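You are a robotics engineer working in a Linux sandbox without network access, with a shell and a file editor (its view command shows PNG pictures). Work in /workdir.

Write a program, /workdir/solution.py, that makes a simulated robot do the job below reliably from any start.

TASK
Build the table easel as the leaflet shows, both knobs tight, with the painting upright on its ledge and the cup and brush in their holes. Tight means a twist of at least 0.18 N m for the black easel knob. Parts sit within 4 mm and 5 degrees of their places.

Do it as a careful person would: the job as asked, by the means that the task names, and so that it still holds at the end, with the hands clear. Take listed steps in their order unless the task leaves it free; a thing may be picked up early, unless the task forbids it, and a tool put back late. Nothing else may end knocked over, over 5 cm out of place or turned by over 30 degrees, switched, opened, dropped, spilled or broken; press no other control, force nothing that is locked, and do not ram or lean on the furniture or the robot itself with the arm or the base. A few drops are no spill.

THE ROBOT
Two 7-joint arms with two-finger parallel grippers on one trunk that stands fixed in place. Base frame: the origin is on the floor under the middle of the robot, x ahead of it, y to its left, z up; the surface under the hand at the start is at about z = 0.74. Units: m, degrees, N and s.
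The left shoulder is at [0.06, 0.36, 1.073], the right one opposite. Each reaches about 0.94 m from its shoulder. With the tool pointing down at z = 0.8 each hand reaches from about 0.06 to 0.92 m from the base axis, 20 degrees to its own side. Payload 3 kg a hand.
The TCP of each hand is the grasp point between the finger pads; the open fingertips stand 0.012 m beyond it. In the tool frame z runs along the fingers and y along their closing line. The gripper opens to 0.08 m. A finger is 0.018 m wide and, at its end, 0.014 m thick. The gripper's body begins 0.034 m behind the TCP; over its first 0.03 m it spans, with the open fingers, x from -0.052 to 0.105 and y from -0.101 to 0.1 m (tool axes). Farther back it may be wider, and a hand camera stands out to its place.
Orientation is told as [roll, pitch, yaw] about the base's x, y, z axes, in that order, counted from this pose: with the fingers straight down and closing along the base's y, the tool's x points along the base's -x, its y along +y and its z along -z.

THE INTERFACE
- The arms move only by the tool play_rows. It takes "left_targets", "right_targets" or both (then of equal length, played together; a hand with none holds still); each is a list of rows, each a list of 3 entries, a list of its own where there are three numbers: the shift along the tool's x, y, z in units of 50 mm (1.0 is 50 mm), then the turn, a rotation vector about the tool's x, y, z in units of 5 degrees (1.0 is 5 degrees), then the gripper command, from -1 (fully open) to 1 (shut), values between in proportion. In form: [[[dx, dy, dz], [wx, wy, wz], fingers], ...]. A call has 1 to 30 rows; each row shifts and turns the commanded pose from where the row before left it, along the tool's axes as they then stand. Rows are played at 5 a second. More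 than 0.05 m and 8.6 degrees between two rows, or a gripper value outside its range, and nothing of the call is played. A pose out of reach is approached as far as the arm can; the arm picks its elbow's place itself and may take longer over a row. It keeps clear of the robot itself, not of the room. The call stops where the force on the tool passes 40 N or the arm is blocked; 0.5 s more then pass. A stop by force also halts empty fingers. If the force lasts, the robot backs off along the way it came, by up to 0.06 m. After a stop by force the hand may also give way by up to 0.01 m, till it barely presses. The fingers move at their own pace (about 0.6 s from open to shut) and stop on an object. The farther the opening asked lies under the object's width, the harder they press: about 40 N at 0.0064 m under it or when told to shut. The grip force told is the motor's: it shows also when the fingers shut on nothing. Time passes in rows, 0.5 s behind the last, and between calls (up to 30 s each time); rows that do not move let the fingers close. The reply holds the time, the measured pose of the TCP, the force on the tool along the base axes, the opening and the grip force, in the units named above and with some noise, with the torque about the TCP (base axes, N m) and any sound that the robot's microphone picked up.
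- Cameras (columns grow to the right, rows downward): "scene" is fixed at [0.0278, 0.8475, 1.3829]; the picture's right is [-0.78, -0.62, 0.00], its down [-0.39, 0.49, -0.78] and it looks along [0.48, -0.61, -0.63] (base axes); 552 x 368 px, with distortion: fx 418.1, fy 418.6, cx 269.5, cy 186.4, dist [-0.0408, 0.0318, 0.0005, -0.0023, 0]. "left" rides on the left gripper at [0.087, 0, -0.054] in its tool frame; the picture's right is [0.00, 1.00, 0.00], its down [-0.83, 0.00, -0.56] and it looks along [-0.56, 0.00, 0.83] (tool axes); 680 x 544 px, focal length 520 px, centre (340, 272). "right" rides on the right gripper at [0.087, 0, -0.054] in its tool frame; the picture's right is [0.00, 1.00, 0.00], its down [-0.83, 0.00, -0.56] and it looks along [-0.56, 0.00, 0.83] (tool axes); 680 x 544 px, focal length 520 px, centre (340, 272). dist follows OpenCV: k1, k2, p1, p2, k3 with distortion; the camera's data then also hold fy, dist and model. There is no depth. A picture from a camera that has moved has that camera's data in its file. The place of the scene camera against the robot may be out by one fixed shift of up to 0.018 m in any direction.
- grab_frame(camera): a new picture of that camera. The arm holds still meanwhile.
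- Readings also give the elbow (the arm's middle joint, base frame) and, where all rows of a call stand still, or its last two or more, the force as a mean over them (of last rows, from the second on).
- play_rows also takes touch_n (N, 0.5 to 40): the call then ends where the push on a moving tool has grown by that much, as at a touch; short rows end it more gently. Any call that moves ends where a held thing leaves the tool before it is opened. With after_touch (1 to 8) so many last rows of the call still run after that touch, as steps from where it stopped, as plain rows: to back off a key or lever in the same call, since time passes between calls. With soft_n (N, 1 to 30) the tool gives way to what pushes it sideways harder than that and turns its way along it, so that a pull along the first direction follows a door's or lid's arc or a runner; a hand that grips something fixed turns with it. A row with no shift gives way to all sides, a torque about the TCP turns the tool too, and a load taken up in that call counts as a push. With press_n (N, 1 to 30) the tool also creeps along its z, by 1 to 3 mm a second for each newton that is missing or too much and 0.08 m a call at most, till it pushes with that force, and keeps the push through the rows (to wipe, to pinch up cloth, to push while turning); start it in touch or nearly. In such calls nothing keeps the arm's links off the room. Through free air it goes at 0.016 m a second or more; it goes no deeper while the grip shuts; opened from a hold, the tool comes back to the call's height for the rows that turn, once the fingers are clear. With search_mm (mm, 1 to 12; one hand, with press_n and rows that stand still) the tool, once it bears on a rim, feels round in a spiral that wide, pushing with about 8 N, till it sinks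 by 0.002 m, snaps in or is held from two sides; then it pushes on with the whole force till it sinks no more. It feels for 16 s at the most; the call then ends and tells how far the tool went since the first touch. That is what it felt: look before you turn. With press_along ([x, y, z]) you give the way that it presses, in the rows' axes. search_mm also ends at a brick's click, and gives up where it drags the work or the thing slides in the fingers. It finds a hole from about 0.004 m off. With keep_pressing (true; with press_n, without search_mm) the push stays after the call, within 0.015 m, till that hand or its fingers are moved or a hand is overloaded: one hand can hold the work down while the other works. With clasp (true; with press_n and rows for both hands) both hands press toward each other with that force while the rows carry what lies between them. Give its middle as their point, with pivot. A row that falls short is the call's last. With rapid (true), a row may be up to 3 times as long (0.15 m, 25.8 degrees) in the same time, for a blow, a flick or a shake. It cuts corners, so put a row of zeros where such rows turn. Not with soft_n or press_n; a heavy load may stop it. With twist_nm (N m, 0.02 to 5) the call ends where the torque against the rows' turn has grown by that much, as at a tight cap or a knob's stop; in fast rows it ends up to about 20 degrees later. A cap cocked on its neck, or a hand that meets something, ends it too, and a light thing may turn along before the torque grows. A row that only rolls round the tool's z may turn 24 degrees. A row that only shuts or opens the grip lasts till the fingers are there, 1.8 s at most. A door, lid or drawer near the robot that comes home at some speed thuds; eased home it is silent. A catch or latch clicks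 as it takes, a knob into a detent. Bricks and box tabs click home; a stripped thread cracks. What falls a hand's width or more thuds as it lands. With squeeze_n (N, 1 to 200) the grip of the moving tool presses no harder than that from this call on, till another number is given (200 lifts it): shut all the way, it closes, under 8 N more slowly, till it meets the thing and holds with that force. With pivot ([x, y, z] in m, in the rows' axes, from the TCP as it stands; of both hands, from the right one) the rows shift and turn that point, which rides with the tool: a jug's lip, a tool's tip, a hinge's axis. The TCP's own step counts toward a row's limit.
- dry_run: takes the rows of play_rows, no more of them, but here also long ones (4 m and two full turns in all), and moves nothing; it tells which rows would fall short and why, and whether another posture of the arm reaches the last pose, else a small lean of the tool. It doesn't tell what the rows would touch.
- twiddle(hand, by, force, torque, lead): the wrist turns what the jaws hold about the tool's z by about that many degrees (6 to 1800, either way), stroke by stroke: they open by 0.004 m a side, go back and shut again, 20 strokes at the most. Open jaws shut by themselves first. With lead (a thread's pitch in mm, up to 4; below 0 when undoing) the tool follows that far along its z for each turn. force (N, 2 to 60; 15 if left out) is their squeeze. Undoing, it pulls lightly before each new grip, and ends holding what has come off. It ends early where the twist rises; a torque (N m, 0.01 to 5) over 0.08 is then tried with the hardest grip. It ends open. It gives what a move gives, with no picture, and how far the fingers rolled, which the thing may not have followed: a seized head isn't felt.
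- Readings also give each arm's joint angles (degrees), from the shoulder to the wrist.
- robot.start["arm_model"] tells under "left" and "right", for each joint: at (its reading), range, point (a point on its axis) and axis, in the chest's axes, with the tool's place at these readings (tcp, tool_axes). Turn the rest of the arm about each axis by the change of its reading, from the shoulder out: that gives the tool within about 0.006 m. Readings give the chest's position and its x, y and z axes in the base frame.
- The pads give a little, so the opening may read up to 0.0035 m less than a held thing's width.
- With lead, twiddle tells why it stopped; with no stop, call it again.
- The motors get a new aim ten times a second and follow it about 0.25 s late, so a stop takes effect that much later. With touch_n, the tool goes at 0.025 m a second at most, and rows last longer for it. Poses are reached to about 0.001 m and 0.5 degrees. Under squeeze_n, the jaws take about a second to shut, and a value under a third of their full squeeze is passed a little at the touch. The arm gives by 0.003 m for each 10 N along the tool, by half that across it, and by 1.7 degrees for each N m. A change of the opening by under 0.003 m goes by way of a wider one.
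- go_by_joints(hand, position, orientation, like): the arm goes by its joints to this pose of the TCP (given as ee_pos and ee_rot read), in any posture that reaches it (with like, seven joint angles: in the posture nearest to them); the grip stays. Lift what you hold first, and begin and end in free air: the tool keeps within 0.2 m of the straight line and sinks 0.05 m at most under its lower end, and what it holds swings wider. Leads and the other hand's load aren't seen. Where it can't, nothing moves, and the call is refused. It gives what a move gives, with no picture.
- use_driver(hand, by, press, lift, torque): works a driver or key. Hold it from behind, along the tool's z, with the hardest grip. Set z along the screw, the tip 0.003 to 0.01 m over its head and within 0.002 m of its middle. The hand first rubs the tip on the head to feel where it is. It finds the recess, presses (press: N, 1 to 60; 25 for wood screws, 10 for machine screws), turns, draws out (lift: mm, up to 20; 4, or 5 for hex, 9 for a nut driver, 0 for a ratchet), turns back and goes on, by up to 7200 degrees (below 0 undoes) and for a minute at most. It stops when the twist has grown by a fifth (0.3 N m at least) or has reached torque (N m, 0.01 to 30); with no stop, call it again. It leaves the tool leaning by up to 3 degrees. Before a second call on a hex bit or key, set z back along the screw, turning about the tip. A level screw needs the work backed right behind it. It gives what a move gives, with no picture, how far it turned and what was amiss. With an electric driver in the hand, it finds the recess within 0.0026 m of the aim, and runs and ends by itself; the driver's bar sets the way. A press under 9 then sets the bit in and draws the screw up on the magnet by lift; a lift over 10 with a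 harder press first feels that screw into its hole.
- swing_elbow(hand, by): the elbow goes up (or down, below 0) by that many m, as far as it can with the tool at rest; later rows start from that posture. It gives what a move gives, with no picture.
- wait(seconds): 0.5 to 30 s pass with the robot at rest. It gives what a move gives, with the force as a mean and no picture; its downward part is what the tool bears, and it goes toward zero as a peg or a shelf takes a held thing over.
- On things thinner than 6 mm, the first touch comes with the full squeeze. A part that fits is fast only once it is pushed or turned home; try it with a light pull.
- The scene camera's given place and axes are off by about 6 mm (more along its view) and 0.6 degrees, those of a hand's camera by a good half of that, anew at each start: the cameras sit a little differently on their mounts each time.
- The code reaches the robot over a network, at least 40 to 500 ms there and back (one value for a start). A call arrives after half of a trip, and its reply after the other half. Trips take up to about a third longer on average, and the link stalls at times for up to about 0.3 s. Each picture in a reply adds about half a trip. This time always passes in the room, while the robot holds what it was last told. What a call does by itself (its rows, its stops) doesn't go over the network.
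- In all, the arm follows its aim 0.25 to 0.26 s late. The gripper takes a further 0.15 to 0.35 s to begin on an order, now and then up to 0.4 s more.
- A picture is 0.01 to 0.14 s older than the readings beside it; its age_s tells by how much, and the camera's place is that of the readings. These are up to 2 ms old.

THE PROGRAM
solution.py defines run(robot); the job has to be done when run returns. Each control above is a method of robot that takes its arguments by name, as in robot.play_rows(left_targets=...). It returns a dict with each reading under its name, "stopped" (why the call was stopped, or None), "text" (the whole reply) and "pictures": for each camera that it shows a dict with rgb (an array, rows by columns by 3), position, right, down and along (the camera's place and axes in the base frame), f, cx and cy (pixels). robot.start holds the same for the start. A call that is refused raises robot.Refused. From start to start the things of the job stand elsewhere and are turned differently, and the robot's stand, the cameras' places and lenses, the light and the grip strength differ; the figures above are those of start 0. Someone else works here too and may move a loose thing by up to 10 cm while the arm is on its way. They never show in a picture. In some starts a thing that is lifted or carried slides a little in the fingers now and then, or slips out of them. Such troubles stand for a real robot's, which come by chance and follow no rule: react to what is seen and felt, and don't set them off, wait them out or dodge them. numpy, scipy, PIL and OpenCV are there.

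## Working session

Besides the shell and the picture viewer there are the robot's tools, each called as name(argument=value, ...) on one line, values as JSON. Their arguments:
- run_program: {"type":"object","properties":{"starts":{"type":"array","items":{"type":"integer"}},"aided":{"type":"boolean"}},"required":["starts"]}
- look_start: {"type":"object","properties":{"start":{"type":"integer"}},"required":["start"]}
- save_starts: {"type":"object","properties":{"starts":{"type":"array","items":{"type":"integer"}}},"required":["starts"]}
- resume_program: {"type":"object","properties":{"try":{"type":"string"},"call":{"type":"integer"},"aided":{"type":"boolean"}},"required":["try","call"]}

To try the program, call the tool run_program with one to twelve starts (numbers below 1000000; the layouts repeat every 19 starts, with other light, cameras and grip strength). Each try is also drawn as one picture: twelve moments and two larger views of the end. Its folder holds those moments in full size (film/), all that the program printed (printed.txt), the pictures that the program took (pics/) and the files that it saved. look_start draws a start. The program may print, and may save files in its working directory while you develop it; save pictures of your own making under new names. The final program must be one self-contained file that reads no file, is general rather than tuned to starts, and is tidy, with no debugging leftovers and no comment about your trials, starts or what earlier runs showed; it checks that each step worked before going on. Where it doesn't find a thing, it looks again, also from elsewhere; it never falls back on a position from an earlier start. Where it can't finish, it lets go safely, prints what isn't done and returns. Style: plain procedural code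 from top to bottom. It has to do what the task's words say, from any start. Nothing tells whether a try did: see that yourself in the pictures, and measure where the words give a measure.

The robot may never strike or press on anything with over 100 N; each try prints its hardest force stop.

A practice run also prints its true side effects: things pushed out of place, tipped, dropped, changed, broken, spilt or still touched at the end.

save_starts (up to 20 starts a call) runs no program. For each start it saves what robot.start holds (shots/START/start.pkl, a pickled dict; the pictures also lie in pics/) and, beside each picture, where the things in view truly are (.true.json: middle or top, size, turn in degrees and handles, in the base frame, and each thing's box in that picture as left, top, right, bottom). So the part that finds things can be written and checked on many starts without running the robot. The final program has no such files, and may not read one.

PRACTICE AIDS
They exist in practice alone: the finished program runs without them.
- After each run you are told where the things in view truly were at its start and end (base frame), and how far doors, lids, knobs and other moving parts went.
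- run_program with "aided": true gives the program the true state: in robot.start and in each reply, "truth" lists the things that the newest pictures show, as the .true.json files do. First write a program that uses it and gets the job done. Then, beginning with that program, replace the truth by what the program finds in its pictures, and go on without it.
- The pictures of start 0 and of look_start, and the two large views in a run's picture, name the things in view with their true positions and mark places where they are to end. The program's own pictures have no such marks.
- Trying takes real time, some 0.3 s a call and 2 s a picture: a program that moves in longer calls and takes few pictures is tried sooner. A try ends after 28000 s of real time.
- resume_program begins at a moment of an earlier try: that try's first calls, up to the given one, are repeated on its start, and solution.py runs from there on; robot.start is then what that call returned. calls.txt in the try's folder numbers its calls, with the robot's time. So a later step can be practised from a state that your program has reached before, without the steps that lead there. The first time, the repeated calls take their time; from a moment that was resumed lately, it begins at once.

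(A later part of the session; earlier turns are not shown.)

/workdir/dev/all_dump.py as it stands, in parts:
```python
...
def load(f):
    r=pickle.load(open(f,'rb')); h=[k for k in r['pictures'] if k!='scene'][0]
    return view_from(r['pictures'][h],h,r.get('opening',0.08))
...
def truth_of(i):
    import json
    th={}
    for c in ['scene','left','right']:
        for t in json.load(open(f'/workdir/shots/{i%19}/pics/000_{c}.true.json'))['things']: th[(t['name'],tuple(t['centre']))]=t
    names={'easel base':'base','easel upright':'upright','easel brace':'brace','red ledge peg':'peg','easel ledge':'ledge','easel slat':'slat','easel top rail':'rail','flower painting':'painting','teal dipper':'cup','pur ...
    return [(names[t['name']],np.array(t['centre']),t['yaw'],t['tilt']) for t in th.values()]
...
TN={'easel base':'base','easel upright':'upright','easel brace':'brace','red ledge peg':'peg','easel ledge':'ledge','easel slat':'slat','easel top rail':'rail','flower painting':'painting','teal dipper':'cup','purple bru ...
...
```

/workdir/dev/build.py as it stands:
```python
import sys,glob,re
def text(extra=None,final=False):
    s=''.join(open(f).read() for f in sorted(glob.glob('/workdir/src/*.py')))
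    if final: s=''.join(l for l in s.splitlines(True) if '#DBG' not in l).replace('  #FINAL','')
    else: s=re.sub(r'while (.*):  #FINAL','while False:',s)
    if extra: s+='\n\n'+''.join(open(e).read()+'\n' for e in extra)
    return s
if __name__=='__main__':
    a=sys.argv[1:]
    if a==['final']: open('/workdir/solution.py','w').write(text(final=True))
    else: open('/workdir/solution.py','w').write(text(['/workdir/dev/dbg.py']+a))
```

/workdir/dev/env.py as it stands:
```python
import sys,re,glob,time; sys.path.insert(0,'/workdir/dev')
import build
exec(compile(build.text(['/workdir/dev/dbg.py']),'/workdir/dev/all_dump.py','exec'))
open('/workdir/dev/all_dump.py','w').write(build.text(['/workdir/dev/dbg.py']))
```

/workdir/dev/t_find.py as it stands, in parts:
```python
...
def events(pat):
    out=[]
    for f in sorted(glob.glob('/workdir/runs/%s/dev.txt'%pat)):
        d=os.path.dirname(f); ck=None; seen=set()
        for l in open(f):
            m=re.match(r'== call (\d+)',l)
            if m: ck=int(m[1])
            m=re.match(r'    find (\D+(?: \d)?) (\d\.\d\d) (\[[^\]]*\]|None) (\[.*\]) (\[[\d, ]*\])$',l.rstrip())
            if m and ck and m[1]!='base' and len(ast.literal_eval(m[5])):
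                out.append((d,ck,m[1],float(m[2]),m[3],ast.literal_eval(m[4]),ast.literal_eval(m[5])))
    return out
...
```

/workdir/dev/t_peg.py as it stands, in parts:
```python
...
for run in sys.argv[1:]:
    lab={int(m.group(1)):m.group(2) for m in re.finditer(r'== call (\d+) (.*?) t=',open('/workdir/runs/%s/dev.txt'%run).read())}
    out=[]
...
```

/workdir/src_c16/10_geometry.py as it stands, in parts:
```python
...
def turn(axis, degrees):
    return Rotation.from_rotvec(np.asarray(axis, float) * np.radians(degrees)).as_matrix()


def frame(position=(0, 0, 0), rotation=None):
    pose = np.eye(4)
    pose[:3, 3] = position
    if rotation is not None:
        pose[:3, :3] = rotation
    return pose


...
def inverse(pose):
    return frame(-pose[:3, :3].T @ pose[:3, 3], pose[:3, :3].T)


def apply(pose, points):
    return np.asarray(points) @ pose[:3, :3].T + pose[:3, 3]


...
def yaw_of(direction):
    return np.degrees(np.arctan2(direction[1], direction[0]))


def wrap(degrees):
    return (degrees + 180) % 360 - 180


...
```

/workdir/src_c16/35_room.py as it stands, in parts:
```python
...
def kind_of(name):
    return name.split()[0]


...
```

View /workdir/runs/053_start96/film.png

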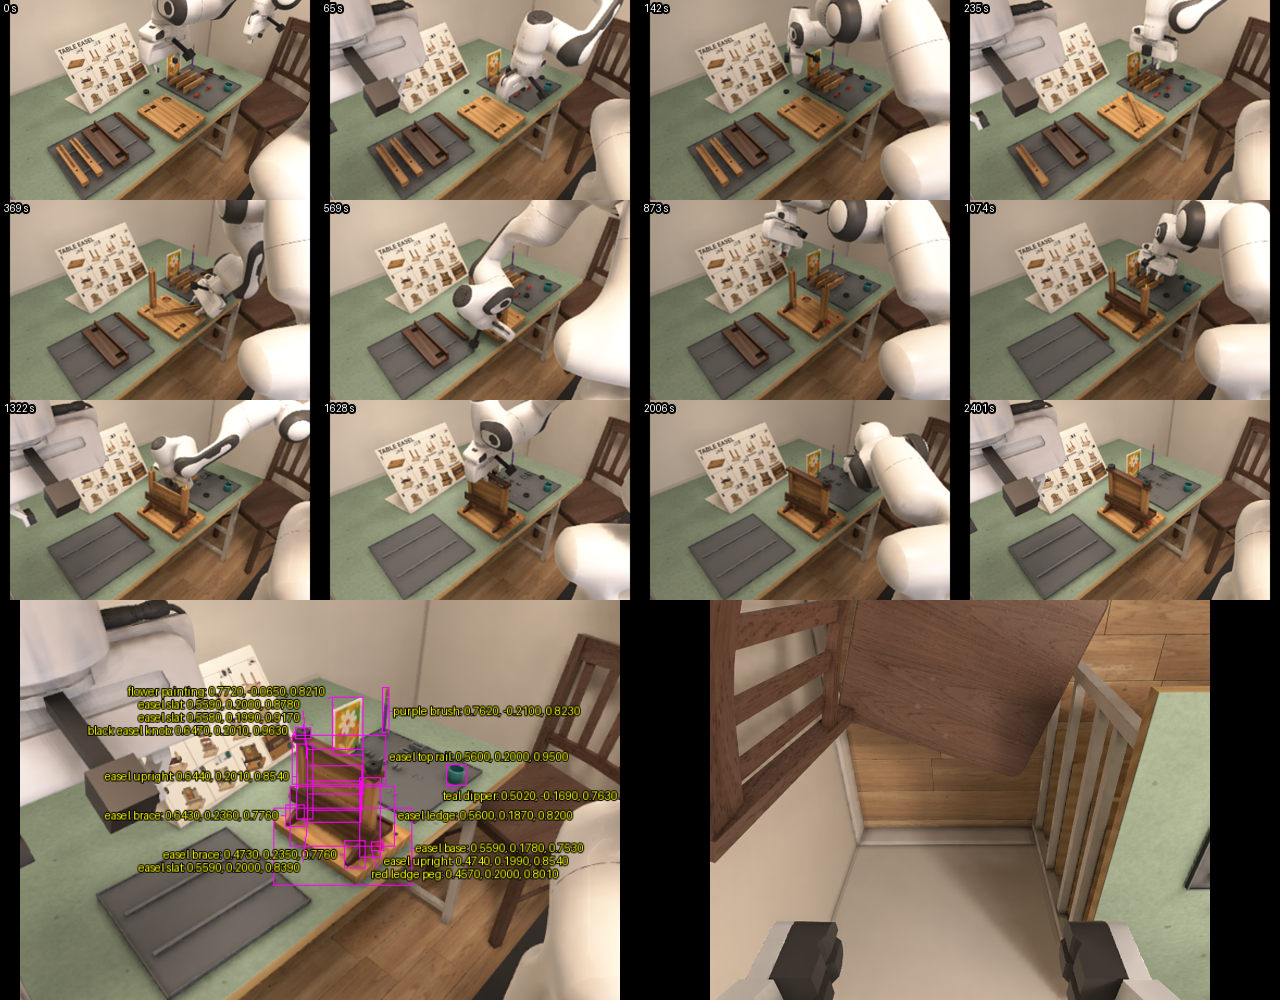

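```bash
cd /workdir/dev; export OMP_NUM_THREADS=1 OPENBLAS_NUM_THREADS=1; cat > t_pg.py <<'E'
from env import *
import os
for s in sys.argv[2:]:
    d='/workdir/runs/%s_start%s'%(sys.argv[1],s); ev=[(int(m[1]),m[2]) for m in re.finditer(r'== call (\d+) (.*?) t=',open(d+'/dev.txt').read())]
    print('####',s); last={}; B=None; out=''
    for f in sorted(glob.glob(d+'/v*.pkl')):
        v=pickle.load(open(f,'rb')); tr=v['read'].get('truth') or []; tr=tr['things'] if isinstance(tr,dict) else tr
        while ev and ev[0][0]<v['call']:
            e=ev.pop(0)
            if last and not e[1].startswith('relay'): out+=' [%s]'%e[1].replace('done ','')
        b=[t for t in tr if t['name']=='easel base']
        if b: B=frame(np.array(b[0]['centre'])-0.013*Z,turn(Z,b[0]['yaw']))
        for t in tr:
            if 'peg' in t['name'] and B is not None:
                p=apply(inverse(B),t['centre'])*1000
                if abs(abs(p[0])-100)<30 and abs(p[1]-22)<15 and p[2]>45 and not any(kind_of(n)=='peg' for n,_ in v['held'].values()):
                    k='L' if p[0]<0 else 'R'; o=abs(p[0])-96
                    if abs(o-last.get(k,-9))>0.9: out+=' %d:%s%.1f'%(v['call'],k,o); last[k]=o
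    print(out)
E
python3 t_pg.py 053 96 64 66 93 103 95 98 67 70 72 62 73
```

```text
#### 96
 467:L-0.4 [peg left] 545:R0.4 [peg right] 621:R1.4 [ledge placed] [slat low] [slat middle] 858:R2.4 [slat high] 885:L2.6 1056:L3.6 1056:R8.4 [trouble] 1114:L4.6 [rail placed] [caught] 1178:L6.6 1178:R14.4 [knob left] 1187:L3.6 1187:R15.4 [peg left] 1206:R14.4 [peg right] [caught] 1282:L6.6 [knob right] 1306:L5.6 [trouble] [trouble] [trouble] [trouble] [trouble]
#### 64
 467:L0.5 [peg left] 560:R0.3 [peg right] [trouble] 704:L1.4 [ledge placed] [slat low] [slat middle] 926:R1.4 926:L0.4 973:R0.4 973:L2.5 [slat high] 1158:R3.4 1158:L3.5 1164:L4.5 1165:L3.5 [trouble] 1177:L4.5 1200:R4.4 [trouble] [trouble] 1419:R7.5 1419:L11.5 1422:L12.5 [trouble] 1436:L13.5 1607:R15.5 1607:L15.6 [trouble] 1635:R16.5 [trouble] [trouble]
#### 66
 430:L-0.2 [peg left] 518:R0.7 [peg right] 571:L-1.2 [trouble] 587:L-0.2 633:L0.8 [ledge placed] [slat low] 793:L1.8 [slat middle] [slat high] [rail placed] [caught] [trouble] 1024:L5.8 [trouble] 1049:L10.9 [trouble] 1083:R1.7 1083:L14.9 [trouble] 1118:R2.7 [trouble] 1159:R4.7 [trouble] [trouble] [trouble] [trouble] [trouble]
#### 93
 468:L-0.4 [peg left] 532:R0.9 [peg right] [ledge placed] [slat low] 761:L0.9 [slat middle] 854:L-0.0 854:R1.9 [slat high] 924:L0.9 [rail placed] [caught] 994:L-0.0 994:R4.1 [knob left] [peg left] [peg right] 1020:R-0.0 [caught] 1107:R2.2 [knob right] [peg left] [peg right] 1136:R-0.0 1182:R0.9 [painting placed] [trouble] [brush placed] [cup placed] [peg left] [peg right] 1399:R-0.0
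#### 103
 481:L0.4 [peg left] 540:R0.3 [peg right] [ledge placed] [slat low] [slat middle] 872:R1.3 [slat high] 947:L1.4 [rail placed] [caught] 1017:L0.4 1017:R3.4 [knob left] [peg left] [peg right] 1046:R-0.7 [caught] 1110:R2.3 [knob right] [peg left] [peg right] 1136:R0.3 [painting placed] [brush placed] [cup placed] [peg left] [peg right]
#### 95
 395:L0.7 [peg left] 499:R-0.6 [peg right] [ledge placed] 651:R0.4 651:L1.6 [slat low] [trouble] [slat middle] 840:L2.6 [slat high] 910:R1.4 910:L1.7 [rail placed] [caught] 974:R3.4 974:L2.6 [knob left] [peg left] [peg right] 995:R0.4 995:L0.6 [caught] 1060:R2.4 1060:L1.7 [knob right] [peg left] [peg right] 1083:R-0.6 1083:L0.7 1129:R0.4 [painting placed] [brush placed] [cup placed] [peg left] [peg right] 1271:R-0.6
#### 98
 571:L0.5 [peg left] 681:R-0.7 [peg right] 776:L1.5 [ledge placed] [slat low] [slat middle] 1010:R0.3 [slat high] 1074:R1.3 [rail placed] [caught] 1168:R3.3 1168:L3.6 [knob left] [peg left] [peg right] 1191:R1.3 1191:L0.5 [caught] 1251:R3.3 1251:L1.6 [knob right] [peg left] [peg right] 1279:R0.3 1279:L0.6 [painting placed] [trouble] 1456:L1.6 [trouble] [brush placed] [cup placed] [peg left] [peg right] 1617:R-0.7 1617:L0.6
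#### 67
 533:L0.5 [peg left] 617:R0.3 [peg right] [ledge placed] [slat low] 853:R1.3 [slat middle] [slat high] 980:R0.3 980:L1.5 [rail placed] [caught] 1038:R1.3 1038:L2.5 [knob left] [peg left] [peg right] 1065:R-0.7 1065:L0.4 [caught] 1163:R0.3 [knob right] [peg left] [peg right] [painting placed] [brush placed] [cup placed] [peg left] [peg right] 1370:R-0.7
#### 70
 409:L-0.0 [peg left] 470:R-0.2 [peg right] 599:R0.8 [ledge placed] 658:L1.0 [slat low] [slat middle] [slat high] 901:L2.1 [rail placed] [caught] 961:R2.8 961:L3.1 [knob left] [peg left] [peg right] 984:R-0.2 984:L1.1 [caught] 1045:R1.8 [knob right] [peg left] [peg right] 1072:R-0.2 1072:L-0.0 [painting placed] 1171:L1.0 [brush placed] [cup placed] [peg left] [peg right] 1254:L-0.0
#### 72
 397:L0.3 [peg left] 491:R0.5 [peg right] 590:R-0.4 590:L1.2 [ledge placed] 647:R0.5 [slat low] [slat middle] [slat high] 893:R1.5 [rail placed] [trouble] [caught] 1029:R3.7 1029:L2.2 [knob left] [peg left] [peg right] 1050:R-0.4 1050:L0.0 [caught] 1109:R1.5 1109:L1.2 [knob right] [peg left] [peg right] 1136:R0.5 [painting placed] [brush placed] [cup placed] [peg left] [peg right]
#### 62
 477:L0.4 [peg left] 562:R1.0 [peg right] [ledge placed] [slat low] 768:L1.3 [slat middle] [slat high] 946:R2.3 [rail placed] [trouble] [caught] 1037:R5.0 1037:L3.5 [knob left] [peg left] [peg right] 1058:R-0.4 1058:L0.4 [caught] 1151:R1.0 1151:L1.3 [knob right] [peg left] [peg right] 1177:R-0.4 [painting placed] [brush placed] [cup placed] [peg left] [peg right] 1357:L0.4
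#### 73
 410:L-0.7 [peg left] 495:R0.8 [peg right] 561:R1.8 [ledge placed] [slat low] [slat middle] [slat high] 866:L0.2 866:R2.8 [rail placed] [caught] 946:L-0.8 946:R3.8 [knob left] [peg left] [peg right] 971:L0.2 971:R2.8 [caught] 1033:L-0.8 1033:R4.8 [knob right] [peg left] [peg right] 1062:R0.8 [painting placed] [brush placed] [cup placed] [peg left] [peg right]
```

```bash
cd /workdir/runs; show(){ awk -v a="call $2 " -v b="call $3 " 'index($0,a){p=1} p{print} index($0,b){if(p) exit}' 053_start$1/dev.txt | grep -v "anchor\|view \|swing" | sed 's/ T \[[^]]*\]//; s/  */ /g' | cut -c1-${4:-170}; }; show 96 861 1114; echo; show 64 976 1213
```

```text
== call 861 done slat high t=1437 cpu=244 real=1679 rss=254
 look_at rail 0.98 [ 0.75 0.04 -0.66 1.08 1.19 -0.02]
 plan 2.4 rail left [-20. 0. 15. 180. 0. 180.] drop 0
 last look 0.88 [ 0.1 -0.47 -0.24]
 pick rail width 28.5 [-0.49 0.64 -0.1 -0.51 -0. -0.27] dz 0.0 2.5 0.0
 ERR rail placed [-0.2 0.3 -0.4] [ 2.1 1.1 -0.5] [1.2 0.8 0.5]
 refit upright left 0.98 [-0.38 -0.25 -0. -0.81 -0.84 0.22]
 refit upright right 0.96 [ 0.17 -0.57 -0. 0.6 -0.28 -0.5 ]
 load rail 0.76 [ -2.1 -1.2 -0.22 -11.89 1.03 0.5 ] 269 190 176 72
 ERR rail placed [ 0.9 0.9 -0.4] [ 0.2 0.7 -0.5] [0.6 0.2 0.5]
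 hop [0. 0.] [ -3.77 25.04 227.49 -0.21 -2.32 0.14] F [0.3 0.5 0.5] w28.5 STOP
 hop [0. 1.2] [ -3.57 26.03 227.59 -0.21 -2.32 0.14] F [-0.5 0.2 0.2] w28.5 STOP
 hop [ 0. -1.2] [ -3.65 23.53 221.43 -0.21 -2.42 0.14] F [ 0.1 0.7 -0.8] w28.5 
 drawn [ 6.45 24.17 220.53 -0.21 -2.42 0.14] F [-1.3 0.41 -0.7 ] w28.5 STOP
 hop [0. 0.] [ 4.68 24.59 219.77 -0.3 -2.53 0.24] F [-0.81 -0.89 0.1 ] w28.5 STOP
 hop [0. 1.2] [ 4.09 25.83 220.71 -0.11 -2.12 -0.06] F [ 0.1 -0.3 1.1] w28.5 STOP
 hop [ 0. -1.2] [ 3.72 24.07 219.45 -0.1 -2.72 0.04] F [ 0.7 -0.2 0.2] w28.5 STOP
 hop [1.04 0.6 ] [ 5.1 25.36 219.81 -0.1 -2.62 0.04] F [-0.3 -0.4 -1.1] w28.5 STOP
 hop [-1.04 -0.6 ] [ 3.2 24.18 219.31 -0.1 -2.62 0.04] F [-0.4 -0.7 0.5] w28.5 STOP
 hop [ 1.04 -0.6 ] [ 5.6 24.26 219.41 -0.1 -2.62 0.04] F [0.7 0.2 0.3] w28.5 STOP
 hop [-1.04 0.6 ] [ 2.92 24.98 219.35 -0.1 -2.72 0.04] F [-0.6 -0.2 -0.3] w28.5 STOP
 hop [2.2 0. ] [ 6.17 24.79 219.56 0.1 -2.52 -0.26] F [-0.8 0.01 0.6 ] w28.5 STOP
 hop [-2.2 0. ] [ 2.28 24.81 219.17 -0. -2.52 0.04] F [0.2 0.1 0.4] w28.5 STOP
 hop [1.1 1.91] [ 5.71 26.29 219.61 -0. -2.62 0.04] F [-0.81 -1.09 0. ] w28.5 STOP
 hop [-1.1 -1.91] [ 2.89 23.36 218.71 -0. -2.62 -0.06] F [ 0.3 -0.1 1.2] w28.5 STOP
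 hop [-1.1 1.91] [ 3.61 26.4 219.5 -0. -2.62 0.04] F [0.2 0.5 0.5] w28.5 STOP
 hop [ 1.1 -1.91] [ 5.26 23.25 218.67 -0. -2.52 -0.06] F [-0.79 0.9 -0.3 ] w28.5 STOP
 hop [4.2 0. ] [ 9.3 24.16 219.11 -0. -2.62 0.04] F [-0.4 -0.2 -0. ] w28.5 STOP
 hop [-4.2 0. ] [ -0.22 24.82 218.96 -0. -2.52 0.04] F [ 0.09 -1.5 0.1 ] w28.5 STOP
 hop [0. 3.3] [ 4.02 28.2 219.8 -0. -2.62 0.04] F [-0.4 0.1 0.5] w28.5 STOP
 hop [ 0. -3.3] [ 3.97 20.96 217.91 -0. -2.62 -0.06] F [0. 0.3 0.1] w28.5 STOP
 hop [2.86 1.65] [ 6.98 25.78 219.17 -0. -2.52 0.04] F [-0.11 -0.9 0.6 ] w28.5 STOP
 hop [-2.86 -1.65] [ 1.49 23.21 218.51 -0. -2.62 0.04] F [-0.5 -0.7 -0.2] w28.5 STOP
 hop [ 2.86 -1.65] [ 6.99 23.14 218.01 -0. -2.62 -0.06] F [-0.6 0. 0.1] w28.5 STOP
 hop [-2.86 1.65] [ 2.01 26.41 218.7 -0. -2.62 0.04] F [-0.41 -1.3 -0.1 ] w28.5 STOP
 ERR rail placed [ 1.2 0.2 -0.1] [-1.8 -1.3 -0.5] [-2.4 0.2 -0.5]
 refit upright left 0.96 [-0.44 -0.27 -0. -1.04 -1.16 -0.27]
 refit upright right 0.99 [ 0.6 -0.62 -0. 0.78 -0.5 -0.96]
 load rail 0.92 [ 2.78 -2.53 -0.32 -12.42 -1.74 -0.74] 243 290 268 70
 ERR rail placed [-1.6 0.4 0.7] [ 0.1 -0.2 -0.5] [ 0.1 1. -0.6]
 levelled [ -1.74 25.92 228.23 -0.01 -0.01 -0.04] F [-0.2 0.1 -0.7] w28.5 
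rail placed: the rail does not go in
== call 1068 trouble t=1659 cpu=256 real=1980 rss=254
 RESYNC left 0.005877954630341202 0.35869400324366263
 ERR rail placed [-1.2 0.3 1. ] [0.1 0.8 0.5] [-0.9 1. -0.6]
 refit upright left 0.94 [-0.42 -0.29 -0. -0.63 -0.83 -0.45]
 refit upright right 0.99 [ 0.88 -0.61 0. 0.92 -0.63 -1.02]
 load rail 0.97 [ 0.25 0.19 0.14 -0.91 -0.05 0.1 ] 270 298 301 110
 ERR rail placed [-1.2 0.5 0.5] [ 0.8 -0.4 0.6] [-0.9 1.1 -0.6]
 hop [0. 0.] [ -2.96 25.11 221.39 0.16 -2.61 0.25] F [-0.7 0.21 -0.7 ] w28.5 
 drawn [ 7.35 25.49 220.91 -0.14 -2.6 0.45] F [-0.91 -1.19 0.8 ] w28.5 STOP
 hop [0. 0.] [ 4.75 25.19 214.21 -0.14 -2.6 0.35] F [ 0.6 -0.31 -0.7 ] w28.5 
 slide [ -0.59 22.18 207.51 0.19 -0.01 -0.05] F [ 0.51 0.69 -0.8 ] w28.5 
 home [ 0.13 22.24 204.98 0.09 -0.51 -0.05] F [-0.29 0.6 1.1 ] w28.5 STOP
 TRUE rail placed [ 1.37 -1.02 -0. ] yaw 0.0 tilt 0 base err [ 2.16 -0.3 -0.86]
 seat 3.0 mm 1.9 deg 0.96 0.96 [-1.93 2.83 -1.55 -1.42 -1.32 -0.44]
== call 1114 done rail placed t=1717 cpu=265 real=2053 rss=254

== call 976 done slat high t=1622 cpu=294 real=1915 rss=247
 RESYNC left 0.005545290952010253 0.2939519348028563
 look_at rail 0.92 [-1.17 0.07 0.3 1.13 -0.9 -0.01]
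 plan 1.2 rail right [ 62. 0. 15.5 180. 15. 0. ] drop 0
 last look 0.93 [ 0.62 -0.35 0.4 ]
 pick rail width 27.3 [-0.09 0.15 -0.08 -0.22 0.41 0.03] dz 0.4 3.0 0.0
 ERR rail placed [ 1.1 -0.6 0.6] [ 0.1 0.6 -0.5] [-0. 1. 0.5]
 RESYNC left 0.005690154000704814 0.3858238976971109
 refit upright left 0.89 [-0.35 0.27 0.01 0.31 -1.34 -0.81]
 refit upright right 0.92 [ 0.31 0.32 -0. -0.11 0.01 0.06]
 load rail 0.93 [-1.42 -0.39 0.42 -0.44 1.02 0.01] 260 241 261 82
 ERR rail placed [-0.1 -0.4 0.5] [-0.1 0.2 -0.5] [-0.3 1.2 0.5]
 hop [0. 0.] [ -5.91 21.3 220.22 -0.04 -2.44 0.08] F [-0.04 -0.4 -0.8 ] w27.2 
 drawn [ 5.57 20.56 220.23 -0.04 -2.44 0.08] F [-1.06 0.41 0.2 ] w27.2 STOP
 hop [0. 0.] [ 3.34 21.08 219.62 -0.04 -2.54 0.08] F [-0.17 0.32 0.6 ] w27.2 STOP
 hop [0. 1.2] [ 3.98 22.43 219.32 -0.04 -2.54 0.08] F [-0.17 -0.69 -0.4 ] w27.2 STOP
 hop [ 0. -1.2] [ 2.88 19.82 219.52 -0.04 -2.44 0.08] F [-0.7 0.07 0.5 ] w27.2 STOP
 hop [1.04 0.6 ] [ 4.08 22.42 219.42 -0.04 -2.54 0.08] F [-0.81 -0.02 -1.4 ] w27.2 STOP
 hop [-1.04 -0.6 ] [ 3.43 20.27 219.62 -0.04 -2.44 0.08] F [-0.54 -0.35 0.4 ] w27.2 STOP
 hop [ 1.04 -0.6 ] [ 3.87 21.33 219.72 -0.04 -2.54 0.08] F [-0.23 -0.28 -0.7 ] w27.2 STOP
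 hop [-1.04 0.6 ] [ 1.49 22.68 219.51 -0.04 -2.54 0.08] F [-0.13 0.72 0.4 ] w27.2 STOP
 hop [2.2 0. ] [ 5.02 22.12 219.73 -0.04 -2.44 0.08] F [-1.46 0.45 0.6 ] w27.2 STOP
 hop [-2.2 0. ] [ 0.71 21.24 219.42 -0.04 -2.44 0.08] F [ 0.45 -0.55 0.8 ] w27.2 STOP
 hop [1.1 1.91] [ 3.83 23.95 219.42 -0.04 -2.54 0.08] F [ 0.38 -0.24 1.7 ] w27.2 STOP
 hop [-1.1 -1.91] [ 1.89 17.61 219.41 -0.04 -2.54 0.08] F [-0.68 -0.74 0.8 ] w27.2 STOP
 hop [-1.1 1.91] [ 2.09 22.91 219.42 -0.04 -2.44 0.08] F [-0.16 0.42 0.9 ] w27.2 STOP
 hop [ 1.1 -1.91] [ 4.3 19.88 219.53 -0.04 -2.44 0.08] F [-0.95 0.6 0.3 ] w27.2 STOP
 hop [4.2 0. ] [ 7.56 21.3 220.16 0.05 -2.14 0.15] F [-3.65 0.67 1.3 ] w27.2 STOP
 hop [-4.2 0. ] [ 0.05 21.09 219.31 -0.04 -2.54 0.28] F [0.21 0.08 0.6 ] w27.2 STOP
 hop [0. 3.3] [ 3.7 25.37 219.93 -0.04 -2.34 -0.02] F [-1. 0.1 0.1] w27.2 STOP
 hop [ 0. -3.3] [ 4.78 18.4 219.54 0.06 -2.34 -0.25] F [-0.6 0.06 0.5 ] w27.2 STOP
 hop [2.86 1.65] [ 5.53 22.69 219.84 -0.04 -2.34 -0.12] F [-1.36 0.44 0.1 ] w27.2 STOP
 hop [-2.86 -1.65] [ 0.15 20.06 219.84 -0.24 -2.24 0.23] F [ 0.6 -0.06 -0.6 ] w27.2 STOP
 hop [ 2.86 -1.65] [ 5.23 20.88 219.21 0.06 -2.64 -0.25] F [-0.88 0.29 -0.5 ] w27.2 STOP
 hop [-2.86 1.65] [ 0.45 22.49 219.51 -0.24 -2.54 -0.17] F [-0.51 -0.05 0.2 ] w27.2 STOP
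 ERR rail placed [ 0.1 -0.2 0.6] [-3.1 0.5 -0.5] [-4.3 1.6 -0.5]
 RESYNC left 0.00519659640840919 0.4938618289899592
 refit upright left 0.89 [-0.56 0.07 0. 0.26 -1.07 -0.41]
 refit upright right 0.94 [ 0.57 0.28 -0. -0.2 -0.44 0.05]
 load rail 0.85 [-1.65 0.59 0.59 0.42 1.13 -0.21] 261 244 261 83
 ERR rail placed [-2.2 -0.4 -0.6] [-0.3 -0.1 -0.5] [-1.2 0.3 -0.5]
 levelled [ -1.76 20.27 226.73 0.04 -0.28 0.09] F [-0.72 -0.13 0.1 ] w27.2 
rail placed: the rail does not go in
== call 1174 trouble t=1847 cpu=306 real=2206 rss=247
 ERR rail placed [-2.2 -0.3 -0.8] [-0.3 0.9 0.5] [-1.1 1.3 -0.5]
 refit upright left 0.90 [-0.55 0.11 0. 0.18 -0.95 -0.43]
 refit upright right 0.91 [ 0.49 0.21 -0. -0.2 -0.74 -1.07]
 load rail 0.89 [-2.01 -0.5 -0.22 0.19 -0.21 0.12] 263 249 244 88
 ERR rail placed [-3.3 0.2 0. ] [-0.2 0.8 0.5] [-0.7 1.1 -0.6]
 hop [0. 0.] [ -4.4 22.32 220.37 -0.1 -2.48 -0.01] F [-0.29 0.13 -0.4 ] w27.2 STOP
 ERR rail placed [-3.9 0.7 -0.6] [-0.2 0.8 0.5] [-0.7 1.1 -0.6]
 refit upright left 0.87 [-0.69 0.1 0. 0.19 -0.69 -0.14]
 refit upright right 0.90 [ 0.72 0.2 -0. -0.22 -1.13 -0.36]
 load rail 0.93 [ 1.3 0.09 -0.31 -0.32 -0.04 -0.02] 263 247 265 82
 ERR rail placed [-2.4 -0.5 -0.5] [-0.4 0.8 0.5] [ 0.2 0.2 -0.6]
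 levelled [ 0.03 21.24 224.51 -0.2 -0.14 -0.2 ] F [-0.74 -0.43 -0.7 ] w27.2 
rail placed: the rail does not go in
== call 1211 trouble t=1890 cpu=315 real=2267 rss=247
rail placed: the rail slipped out of the fingers
== call 1213 trouble t=1895 cpu=317 real=2274 rss=247
```

```bash
cd /workdir/dev; export OMP_NUM_THREADS=1 OPENBLAS_NUM_THREADS=1; cat > t_tr.py <<'E'
from env import *
d='/workdir/runs/'+sys.argv[1]; a,b=int(sys.argv[2]),int(sys.argv[3]); B=None
for f in sorted(glob.glob(d+'/v*.pkl')):
    v=pickle.load(open(f,'rb')); tr=v['read'].get('truth') or []; tr=tr['things'] if isinstance(tr,dict) else tr
    bb=[t for t in tr if t['name']=='easel base']
    if bb: B=frame(np.array(bb[0]['centre'])-0.013*Z,turn(Z,bb[0]['yaw']))
    if a<=v['call']<=b:
        print(v['call'],'v',v['id'],v['hand'][0],'base',(B[:2,3]*1000),yaw_of(B[:3,0]).round(),*['%s%s t%d y%d'%(TN[t['name']][:2],(apply(inverse(B),t['centre'])*1000).round(),t['tilt'],wrap(t['yaw']-yaw_of(B[:3,0]))) for t in tr if TN.get(t['name']) in sys.argv[4:]])
E
python3 t_tr.py 053_start64 970 1640 upright rail | sed 's/\. / /g; s/  */ /g' | cut -c1-200; cat tv.py; cd ../runs;  show(){ awk -v a="call $2 " -v b="call $3 " 'index($0,a){p=1} p{print} index($0,b){if(p) exit}' 053_start$1/dev.txt | grep -v "anchor\|view \|swing" | sed 's/ T \[[^]]*\]//; s/  */ /g' | cut -c1-${4:-170}; }; show 64 1213 1620 | awk '/hop/{n++; if(n>3) next} !/hop/{n=0} {print}'
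```

```text
973 v 142 l base [597 134.] -85.0 up[-88 22 115.] t2 y0 up[ 84 23 114.] t0 y-179 ra[-197 -29 18.] t0 y87
976 v 143 l base [597 134.] -85.0 up[-88 22 115.] t2 y0 up[ 84 23 114.] t0 y-179 ra[-197 -29 18.] t0 y87
981 v 144 r base [597 134.] -85.0 up[-88 22 115.] t2 y0 up[ 84 23 114.] t0 y-179 ra[-197 -29 18.] t0 y87
985 v 145 r base [597 134.] -85.0 up[-88 22 115.] t2 y0 up[ 84 23 114.] t0 y-179 ra[-197 -29 18.] t0 y87
992 v 146 r base [597 134.] -85.0 up[-88 22 115.] t2 y0 up[ 84 23 114.] t0 y-179 ra[-197 -29 18.] t0 y87
1000 v 147 r base [597 134.] -85.0 up[-88 22 115.] t2 y0 up[ 84 23 114.] t0 y-180 ra[ -5 27 252.] t1 y-180
1006 v 148 l base [597 134.] -85.0 up[-88 22 115.] t2 y0 up[ 84 23 114.] t0 y-180 ra[ -5 26 239.] t1 y-180
1009 v 149 l base [597 134.] -85.0 up[-88 22 115.] t2 y0 up[ 84 23 114.] t0 y-180 ra[ -5 26 239.] t1 y-180
1012 v 150 l base [597 134.] -85.0 up[-88 22 115.] t2 y0 up[ 84 23 114.] t0 y-180 ra[ -5 25 238.] t1 y-180
1013 v 151 r base [597 134.] -85.0 up[-88 22 115.] t2 y0 up[ 84 23 114.] t0 y-180 ra[ -5 26 238.] t1 y-180
1158 v 152 l base [597 134.] -85.0 up[-85 22 114.] t0 y0 up[ 88 22 115.] t2 y-180 ra[ -1 24 228.] t3 y-180
1161 v 153 l base [597 134.] -85.0 up[-85 23 115.] t0 y0 up[ 88 23 115.] t2 y-180 ra[ -1 24 228.] t3 y-180
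1164 v 154 l base [597 134.] -85.0 up[-85 23 115.] t0 y0 up[ 88 22 115.] t2 y-180 ra[ -1 24 228.] t3 y-180
1165 v 155 r base [597 134.] -85.0 up[-85 23 115.] t0 y0 up[ 88 23 115.] t2 y-180 ra[ -1 24 228.] t3 y-180
1177 v 156 r base [597 134.] -85.0 up[-85 22 114.] t0 y0 up[ 88 22 115.] t2 y-180 ra[ 5 24 255.] t1 y-180
1182 v 157 l base [597 134.] -85.0 up[-85 22 114.] t0 y0 up[ 88 22 115.] t2 y-180 ra[ 4 24 242.] t1 y-180
1185 v 158 l base [597 134.] -85.0 up[-85 22 114.] t0 y0 up[ 88 22 115.] t2 y-180 ra[ 3 24 242.] t1 y-180
1188 v 159 l base [597 134.] -85.0 up[-85 22 114.] t0 y0 up[ 88 22 115.] t2 y-180 ra[ 4 24 242.] t1 y-180
1189 v 160 r base [597 134.] -85.0 up[-85 22 114.] t0 y0 up[ 88 22 115.] t2 y-180 ra[ 3 24 242.] t1 y-180
1200 v 161 l base [597 134.] -85.0 up[-85 22 114.] t0 y0 up[ 88 23 115.] t2 y-180 ra[ 1 22 227.] t2 y-179
1203 v 162 l base [597 134.] -85.0 up[-84 21 114.] t0 y0 up[ 88 23 115.] t2 y-180 ra[ 1 23 227.] t2 y-180
1206 v 163 l base [597 134.] -85.0 up[-84 21 114.] t0 y0 up[ 88 23 115.] t2 y-180 ra[ 1 23 227.] t2 y-180
1207 v 164 r base [597 134.] -85.0 up[-84 21 114.] t0 y0 up[ 88 23 115.] t2 y-180 ra[ 1 23 227.] t2 y-180
1221 v 165 r base [597 134.] -85.0 up[-84 21 114.] t0 y0 up[ 88 23 115.] t2 y-180 ra[ 295 -134 12.] t0 y-160
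1224 v 166 r base [597 134.] -85.0 up[-84 21 114.] t0 y0 up[ 88 23 115.] t2 y-180 ra[ 295 -134 12.] t0 y-160
1227 v 167 r base [597 134.] -85.0 up[-84 21 114.] t0 y0 up[ 88 23 115.] t2 y-180 ra[ 295 -134 12.] t0 y-160
1232 v 168 l base [597 134.] -85.0 up[-84 21 114.] t0 y0 up[ 88 23 115.] t2 y-180 ra[ 295 -134 12.] t0 y-160
1235 v 169 l base [597 134.] -85.0 up[-84 21 114.] t0 y0 up[ 88 23 115.] t2 y-180 ra[ 295 -134 12.] t0 y-160
1245 v 170 l base [597 134.] -85.0 up[-84 21 114.] t0 y0 up[ 88 23 115.] t2 y-180 ra[ 295 -134 12.] t0 y-160
1253 v 171 l base [597 134.] -85.0 up[-84 21 114.] t0 y0 up[ 88 23 115.] t2 y-180 ra[ 5 26 255.] t1 y-179
1258 v 172 r base [597 134.] -85.0 up[-84 21 114.] t0 y0 up[ 88 23 115.] t2 y-180 ra[ 5 26 242.] t1 y-180
1261 v 173 r base [597 134.] -85.0 up[-84 21 114.] t0 y0 up[ 88 23 115.] t2 y-180 ra[ 5 26 242.] t1 y-180
1264 v 174 r base [597 134.] -85.0 up[-84 21 114.] t0 y0 up[ 88 23 115.] t2 y-180 ra[ 5 26 243.] t1 y-180
1265 v 175 l base [597 134.] -85.0 up[-84 21 114.] t0 y0 up[ 88 23 115.] t2 y-180 ra[ 5 26 242.] t1 y-180
1419 v 176 r base [597 134.] -85.0 up[-84 21 115.] t0 y0 up[ 88 22 115.] t2 y-180 ra[ 2 24 227.] t3 y-179
1422 v 177 r base [597 134.] -85.0 up[-84 21 114.] t0 y0 up[ 88 22 115.] t2 y-180 ra[ 2 24 227.] t3 y-179
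1425 v 178 r base [597 134.] -85.0 up[-84 21 115.] t0 y0 up[ 88 22 115.] t2 y-179 ra[ 2 24 227.] t3 y-179
1426 v 179 l base [597 134.] -85.0 up[-84 21 115.] t0 y0 up[ 88 22 115.] t2 y-179 ra[ 2 24 227.] t3 y-179
1436 v 180 l base [597 134.] -85.0 up[-84 21 114.] t0 y0 up[ 88 22 115.] t2 y-179 ra[ 2 22 255.] t0 y-180
1441 v 181 r base [597 134.] -85.0 up[-84 21 114.] t0 y0 up[ 88 22 115.] t2 y-179 ra[ 2 21 242.] t0 y-180
1444 v 182 r base [597 134.] -85.0 up[-84 21 114.] t0 y0 up[ 88 22 115.] t2 y-179 ra[ 2 21 242.] t0 y-180
1447 v 183 r base [597 134.] -85.0 up[-84 21 114.] t0 y0 up[ 88 22 115.] t2 y-179 ra[ 2 21 242.] t0 y-180
1448 v 184 l base [597 134.] -85.0 up[-84 21 114.] t0 y0 up[ 88 22 115.] t2 y-179 ra[ 2 21 242.] t0 y-180
1607 v 185 r base [597 134.] -85.0 up[-84 21 115.] t0 y0 up[ 87 22 115.] t2 y-180 ra[ 0 25 227.] t3 y-179
1610 v 186 r base [597 134.] -85.0 up[-84 21 115.] t0 y0 up[ 88 22 115.] t2 y-180 ra[ 0 24 227.] t3 y-179
1613 v 187 r base [597 134.] -85.0 up[-84 21 115.] t0 y0 up[ 88 22 115.] t2 y-180 ra[ 0 24 227.] t3 y-179
1614 v 188 l base [597 134.] -85.0 up[-84 21 115.] t0 y0 up[ 88 22 115.] t2 y-180 ra[ 0 24 227.] t3 y-179
1635 v 189 l base [597 134.] -85.0 up[-84 21 114.] t0 y0 up[ 88 22 115.] t2 y-180 ra[ 349 -169 16.] t0 y25
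1638 v 190 l base [597 134.] -85.0 up[-84 21 114.] t0 y0 up[ 88 22 115.] t2 y-180 ra[ 349 -169 16.] t0 y25
import sys,pickle,cv2,numpy as np
# raw views: tv.py cols scale RUN:id ...
cols,scale=int(sys.argv[1]),float(sys.argv[2]); ims=[]
for a in sys.argv[3:]:
    r,n=a.split(':'); im=pickle.load(open('/workdir/runs/%s/v%03d.pkl'%(r,int(n)),'rb'))['rgb'][::-1,::-1,::-1]
    im=cv2.resize(im,None,fx=scale,fy=scale,interpolation=cv2.INTER_AREA); cv2.putText(im,a,(3,16),0,0.5,(0,255,255),1); ims.append(im)
while len(ims)%cols: ims.append(ims[0]*0)
cv2.imwrite('/workdir/dev/a.png',np.vstack([np.hstack(ims[i:i+cols]) for i in range(0,len(ims),cols)]))
== call 1213 trouble t=1895 cpu=317 real=2274 rss=247
 find rail 1.50 [ 488.16 -172.2 745.79 3.46 0.16 114.8 ] [([0.489, -0.172, 0.752], 115.0, 0)] [165, 166, 167]
 look_at rail 0.97 [-0.39 -0.63 -0.52 -3.94 0.36 0.1 ]
 plan 0.5 rail left [-20. 0. 15. 180. 0. 180.] drop 0
 last look 0.99 [-0.57 -0.74 0.47]
 pick rail width 27.2 [ 0.17 -0.03 0.4 -0.02 0.02 -0.31] dz 0.6 2.0 0.0
 ERR rail placed [ 0.1 -0.1 -0.5] [-0.4 0.8 0.5] [ 0.2 0.2 -0.6]
 RESYNC right 0.00538951527163869 0.24893579530920798
 refit upright left 0.96 [-0.68 0.08 0. 0.2 -0.92 -0.24]
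 refit upright right 0.96 [ 0.75 0.46 -0. -0.07 -1.17 -0.24]
 load rail 0.92 [ 1.57 -0.69 -0.4 -0.16 0.46 0.39] 215 218 166 68
 ERR rail placed [-1.7 -1. 0.4] [-2.2 -0.4 0.5] [-1.1 -0.9 -0.6]
 hop [0. 0.] [ -4.29 21.39 221.69 -0.22 -2.48 0.12] F [ 0.23 0.28 -0.1 ] w27.2 
 drawn [ 4.48 21.94 220.96 -0.22 -2.38 0.12] F [-2.51 0.04 -0.4 ] w27.2 STOP
 hop [0. 0.] [ 1.62 21.22 219.19 -0.22 -2.48 0.12] F [-0.07 0.31 -0.9 ] w27.2 STOP
 hop [0. 1.2] [ 2.28 22.56 218.82 -0.22 -2.58 0.12] F [-1.56 0.45 -0.1 ] w27.2 STOP
 hop [ 0. -1.2] [ 1.62 19.07 219.09 -0.22 -2.48 0.02] F [-1.24 0.72 0.1 ] w27.2 STOP
 ERR rail placed [-1.9 -0.7 -0.4] [-2.2 -0.4 -0.5] [-1. 0.1 -0.6]
 RESYNC right 0.005389384081706994 0.320845892850997
 refit upright left 0.97 [-0.64 0.07 0. 0.19 -1.24 -0.13]
 refit upright right 0.98 [ 0.74 0.48 -0. -0.04 -1.11 -0.37]
 load rail 0.94 [ 1.12 0.04 0.11 0.23 -0.27 -0.41] 217 213 162 68
 ERR rail placed [-3.2 -1.1 -0.2] [-2.6 -0.7 -0.5] [-1. -0.1 -0.6]
 levelled [ -0.65 21.41 224.88 0.03 -0.05 -0.17] F [0.11 0.09 0.1 ] w27.2 
rail placed: the rail does not go in
== call 1433 trouble t=2152 cpu=334 real=2607 rss=247
 RESYNC left 0.005719295612665882 0.3675581877079926
 ERR rail placed [-2.5 -0.4 -0.7] [-2.6 -0.7 0.5] [-1. -0.1 -0.6]
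 RESYNC right 0.006822023160324208 0.31622772989364867
 RESYNC right 0.007365645771650687 0.4590051435536282
 refit upright left 0.95 [-0.61 0.01 0. 0.17 -1.27 -0.19]
 refit upright right 0.97 [ 0.75 0.56 -0. -0.02 -1.15 -0.15]
 load rail 0.92 [-0.04 -0.03 -0.28 -0.16 0.09 -0. ] 217 216 165 65
 ERR rail placed [-2.7 -0.4 0.3] [-2.6 -0.6 0.5] [-0.9 0. -0.6]
 hop [0. 0.] [ -5.23 22.1 221.33 0.19 -2.56 0.08] F [-0.08 0.21 -1.1 ] w27.2 
 drawn [ 2.82 21.57 220.77 -0.11 -2.36 -0.12] F [-3.06 0.5 -1.5 ] w27.2 STOP
 hop [0. 0.] [ 0.62 21.04 218.96 -0.01 -2.66 0.28] F [-0.41 -0.06 -1.1 ] w27.2 STOP
 hop [0. 1.2] [ -0.18 23.5 219.2 -0.11 -2.46 -0.02] F [-0.55 -0.45 0.1 ] w27.2 STOP
 hop [ 0. -1.2] [ 0.48 19.18 218.63 0.09 -2.86 -0.02] F [-0.43 0.75 0.3 ] w27.2 STOP
 ERR rail placed [-2.5 -0.7 -0.3] [-2.6 -0.6 0.5] [-0.9 0. -0.6]
 RESYNC right 0.005428638274114665 0.1934283977973606
 refit upright left 0.98 [-0.64 0.05 0. 0.12 -1.27 -0.05]
 refit upright right 0.98 [ 0.76 0.31 -0. -0.03 -0.8 -0.05]
 load rail 0.95 [-0.51 -0.03 -0.35 -0.18 -0.28 -0.05] 218 213 162 66
 ERR rail placed [-1.8 0. -0.1] [-2.1 -0.1 -0.5] [-1. 0.1 -0.6]
 levelled [ -1.46 21.4 224.53 0.07 -0.15 0.13] F [-0.35 0.54 -0.6 ] w27.2 
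rail placed: the rail does not go in
== call 1620 trouble t=2348 cpu=344 real=2866 rss=247
```

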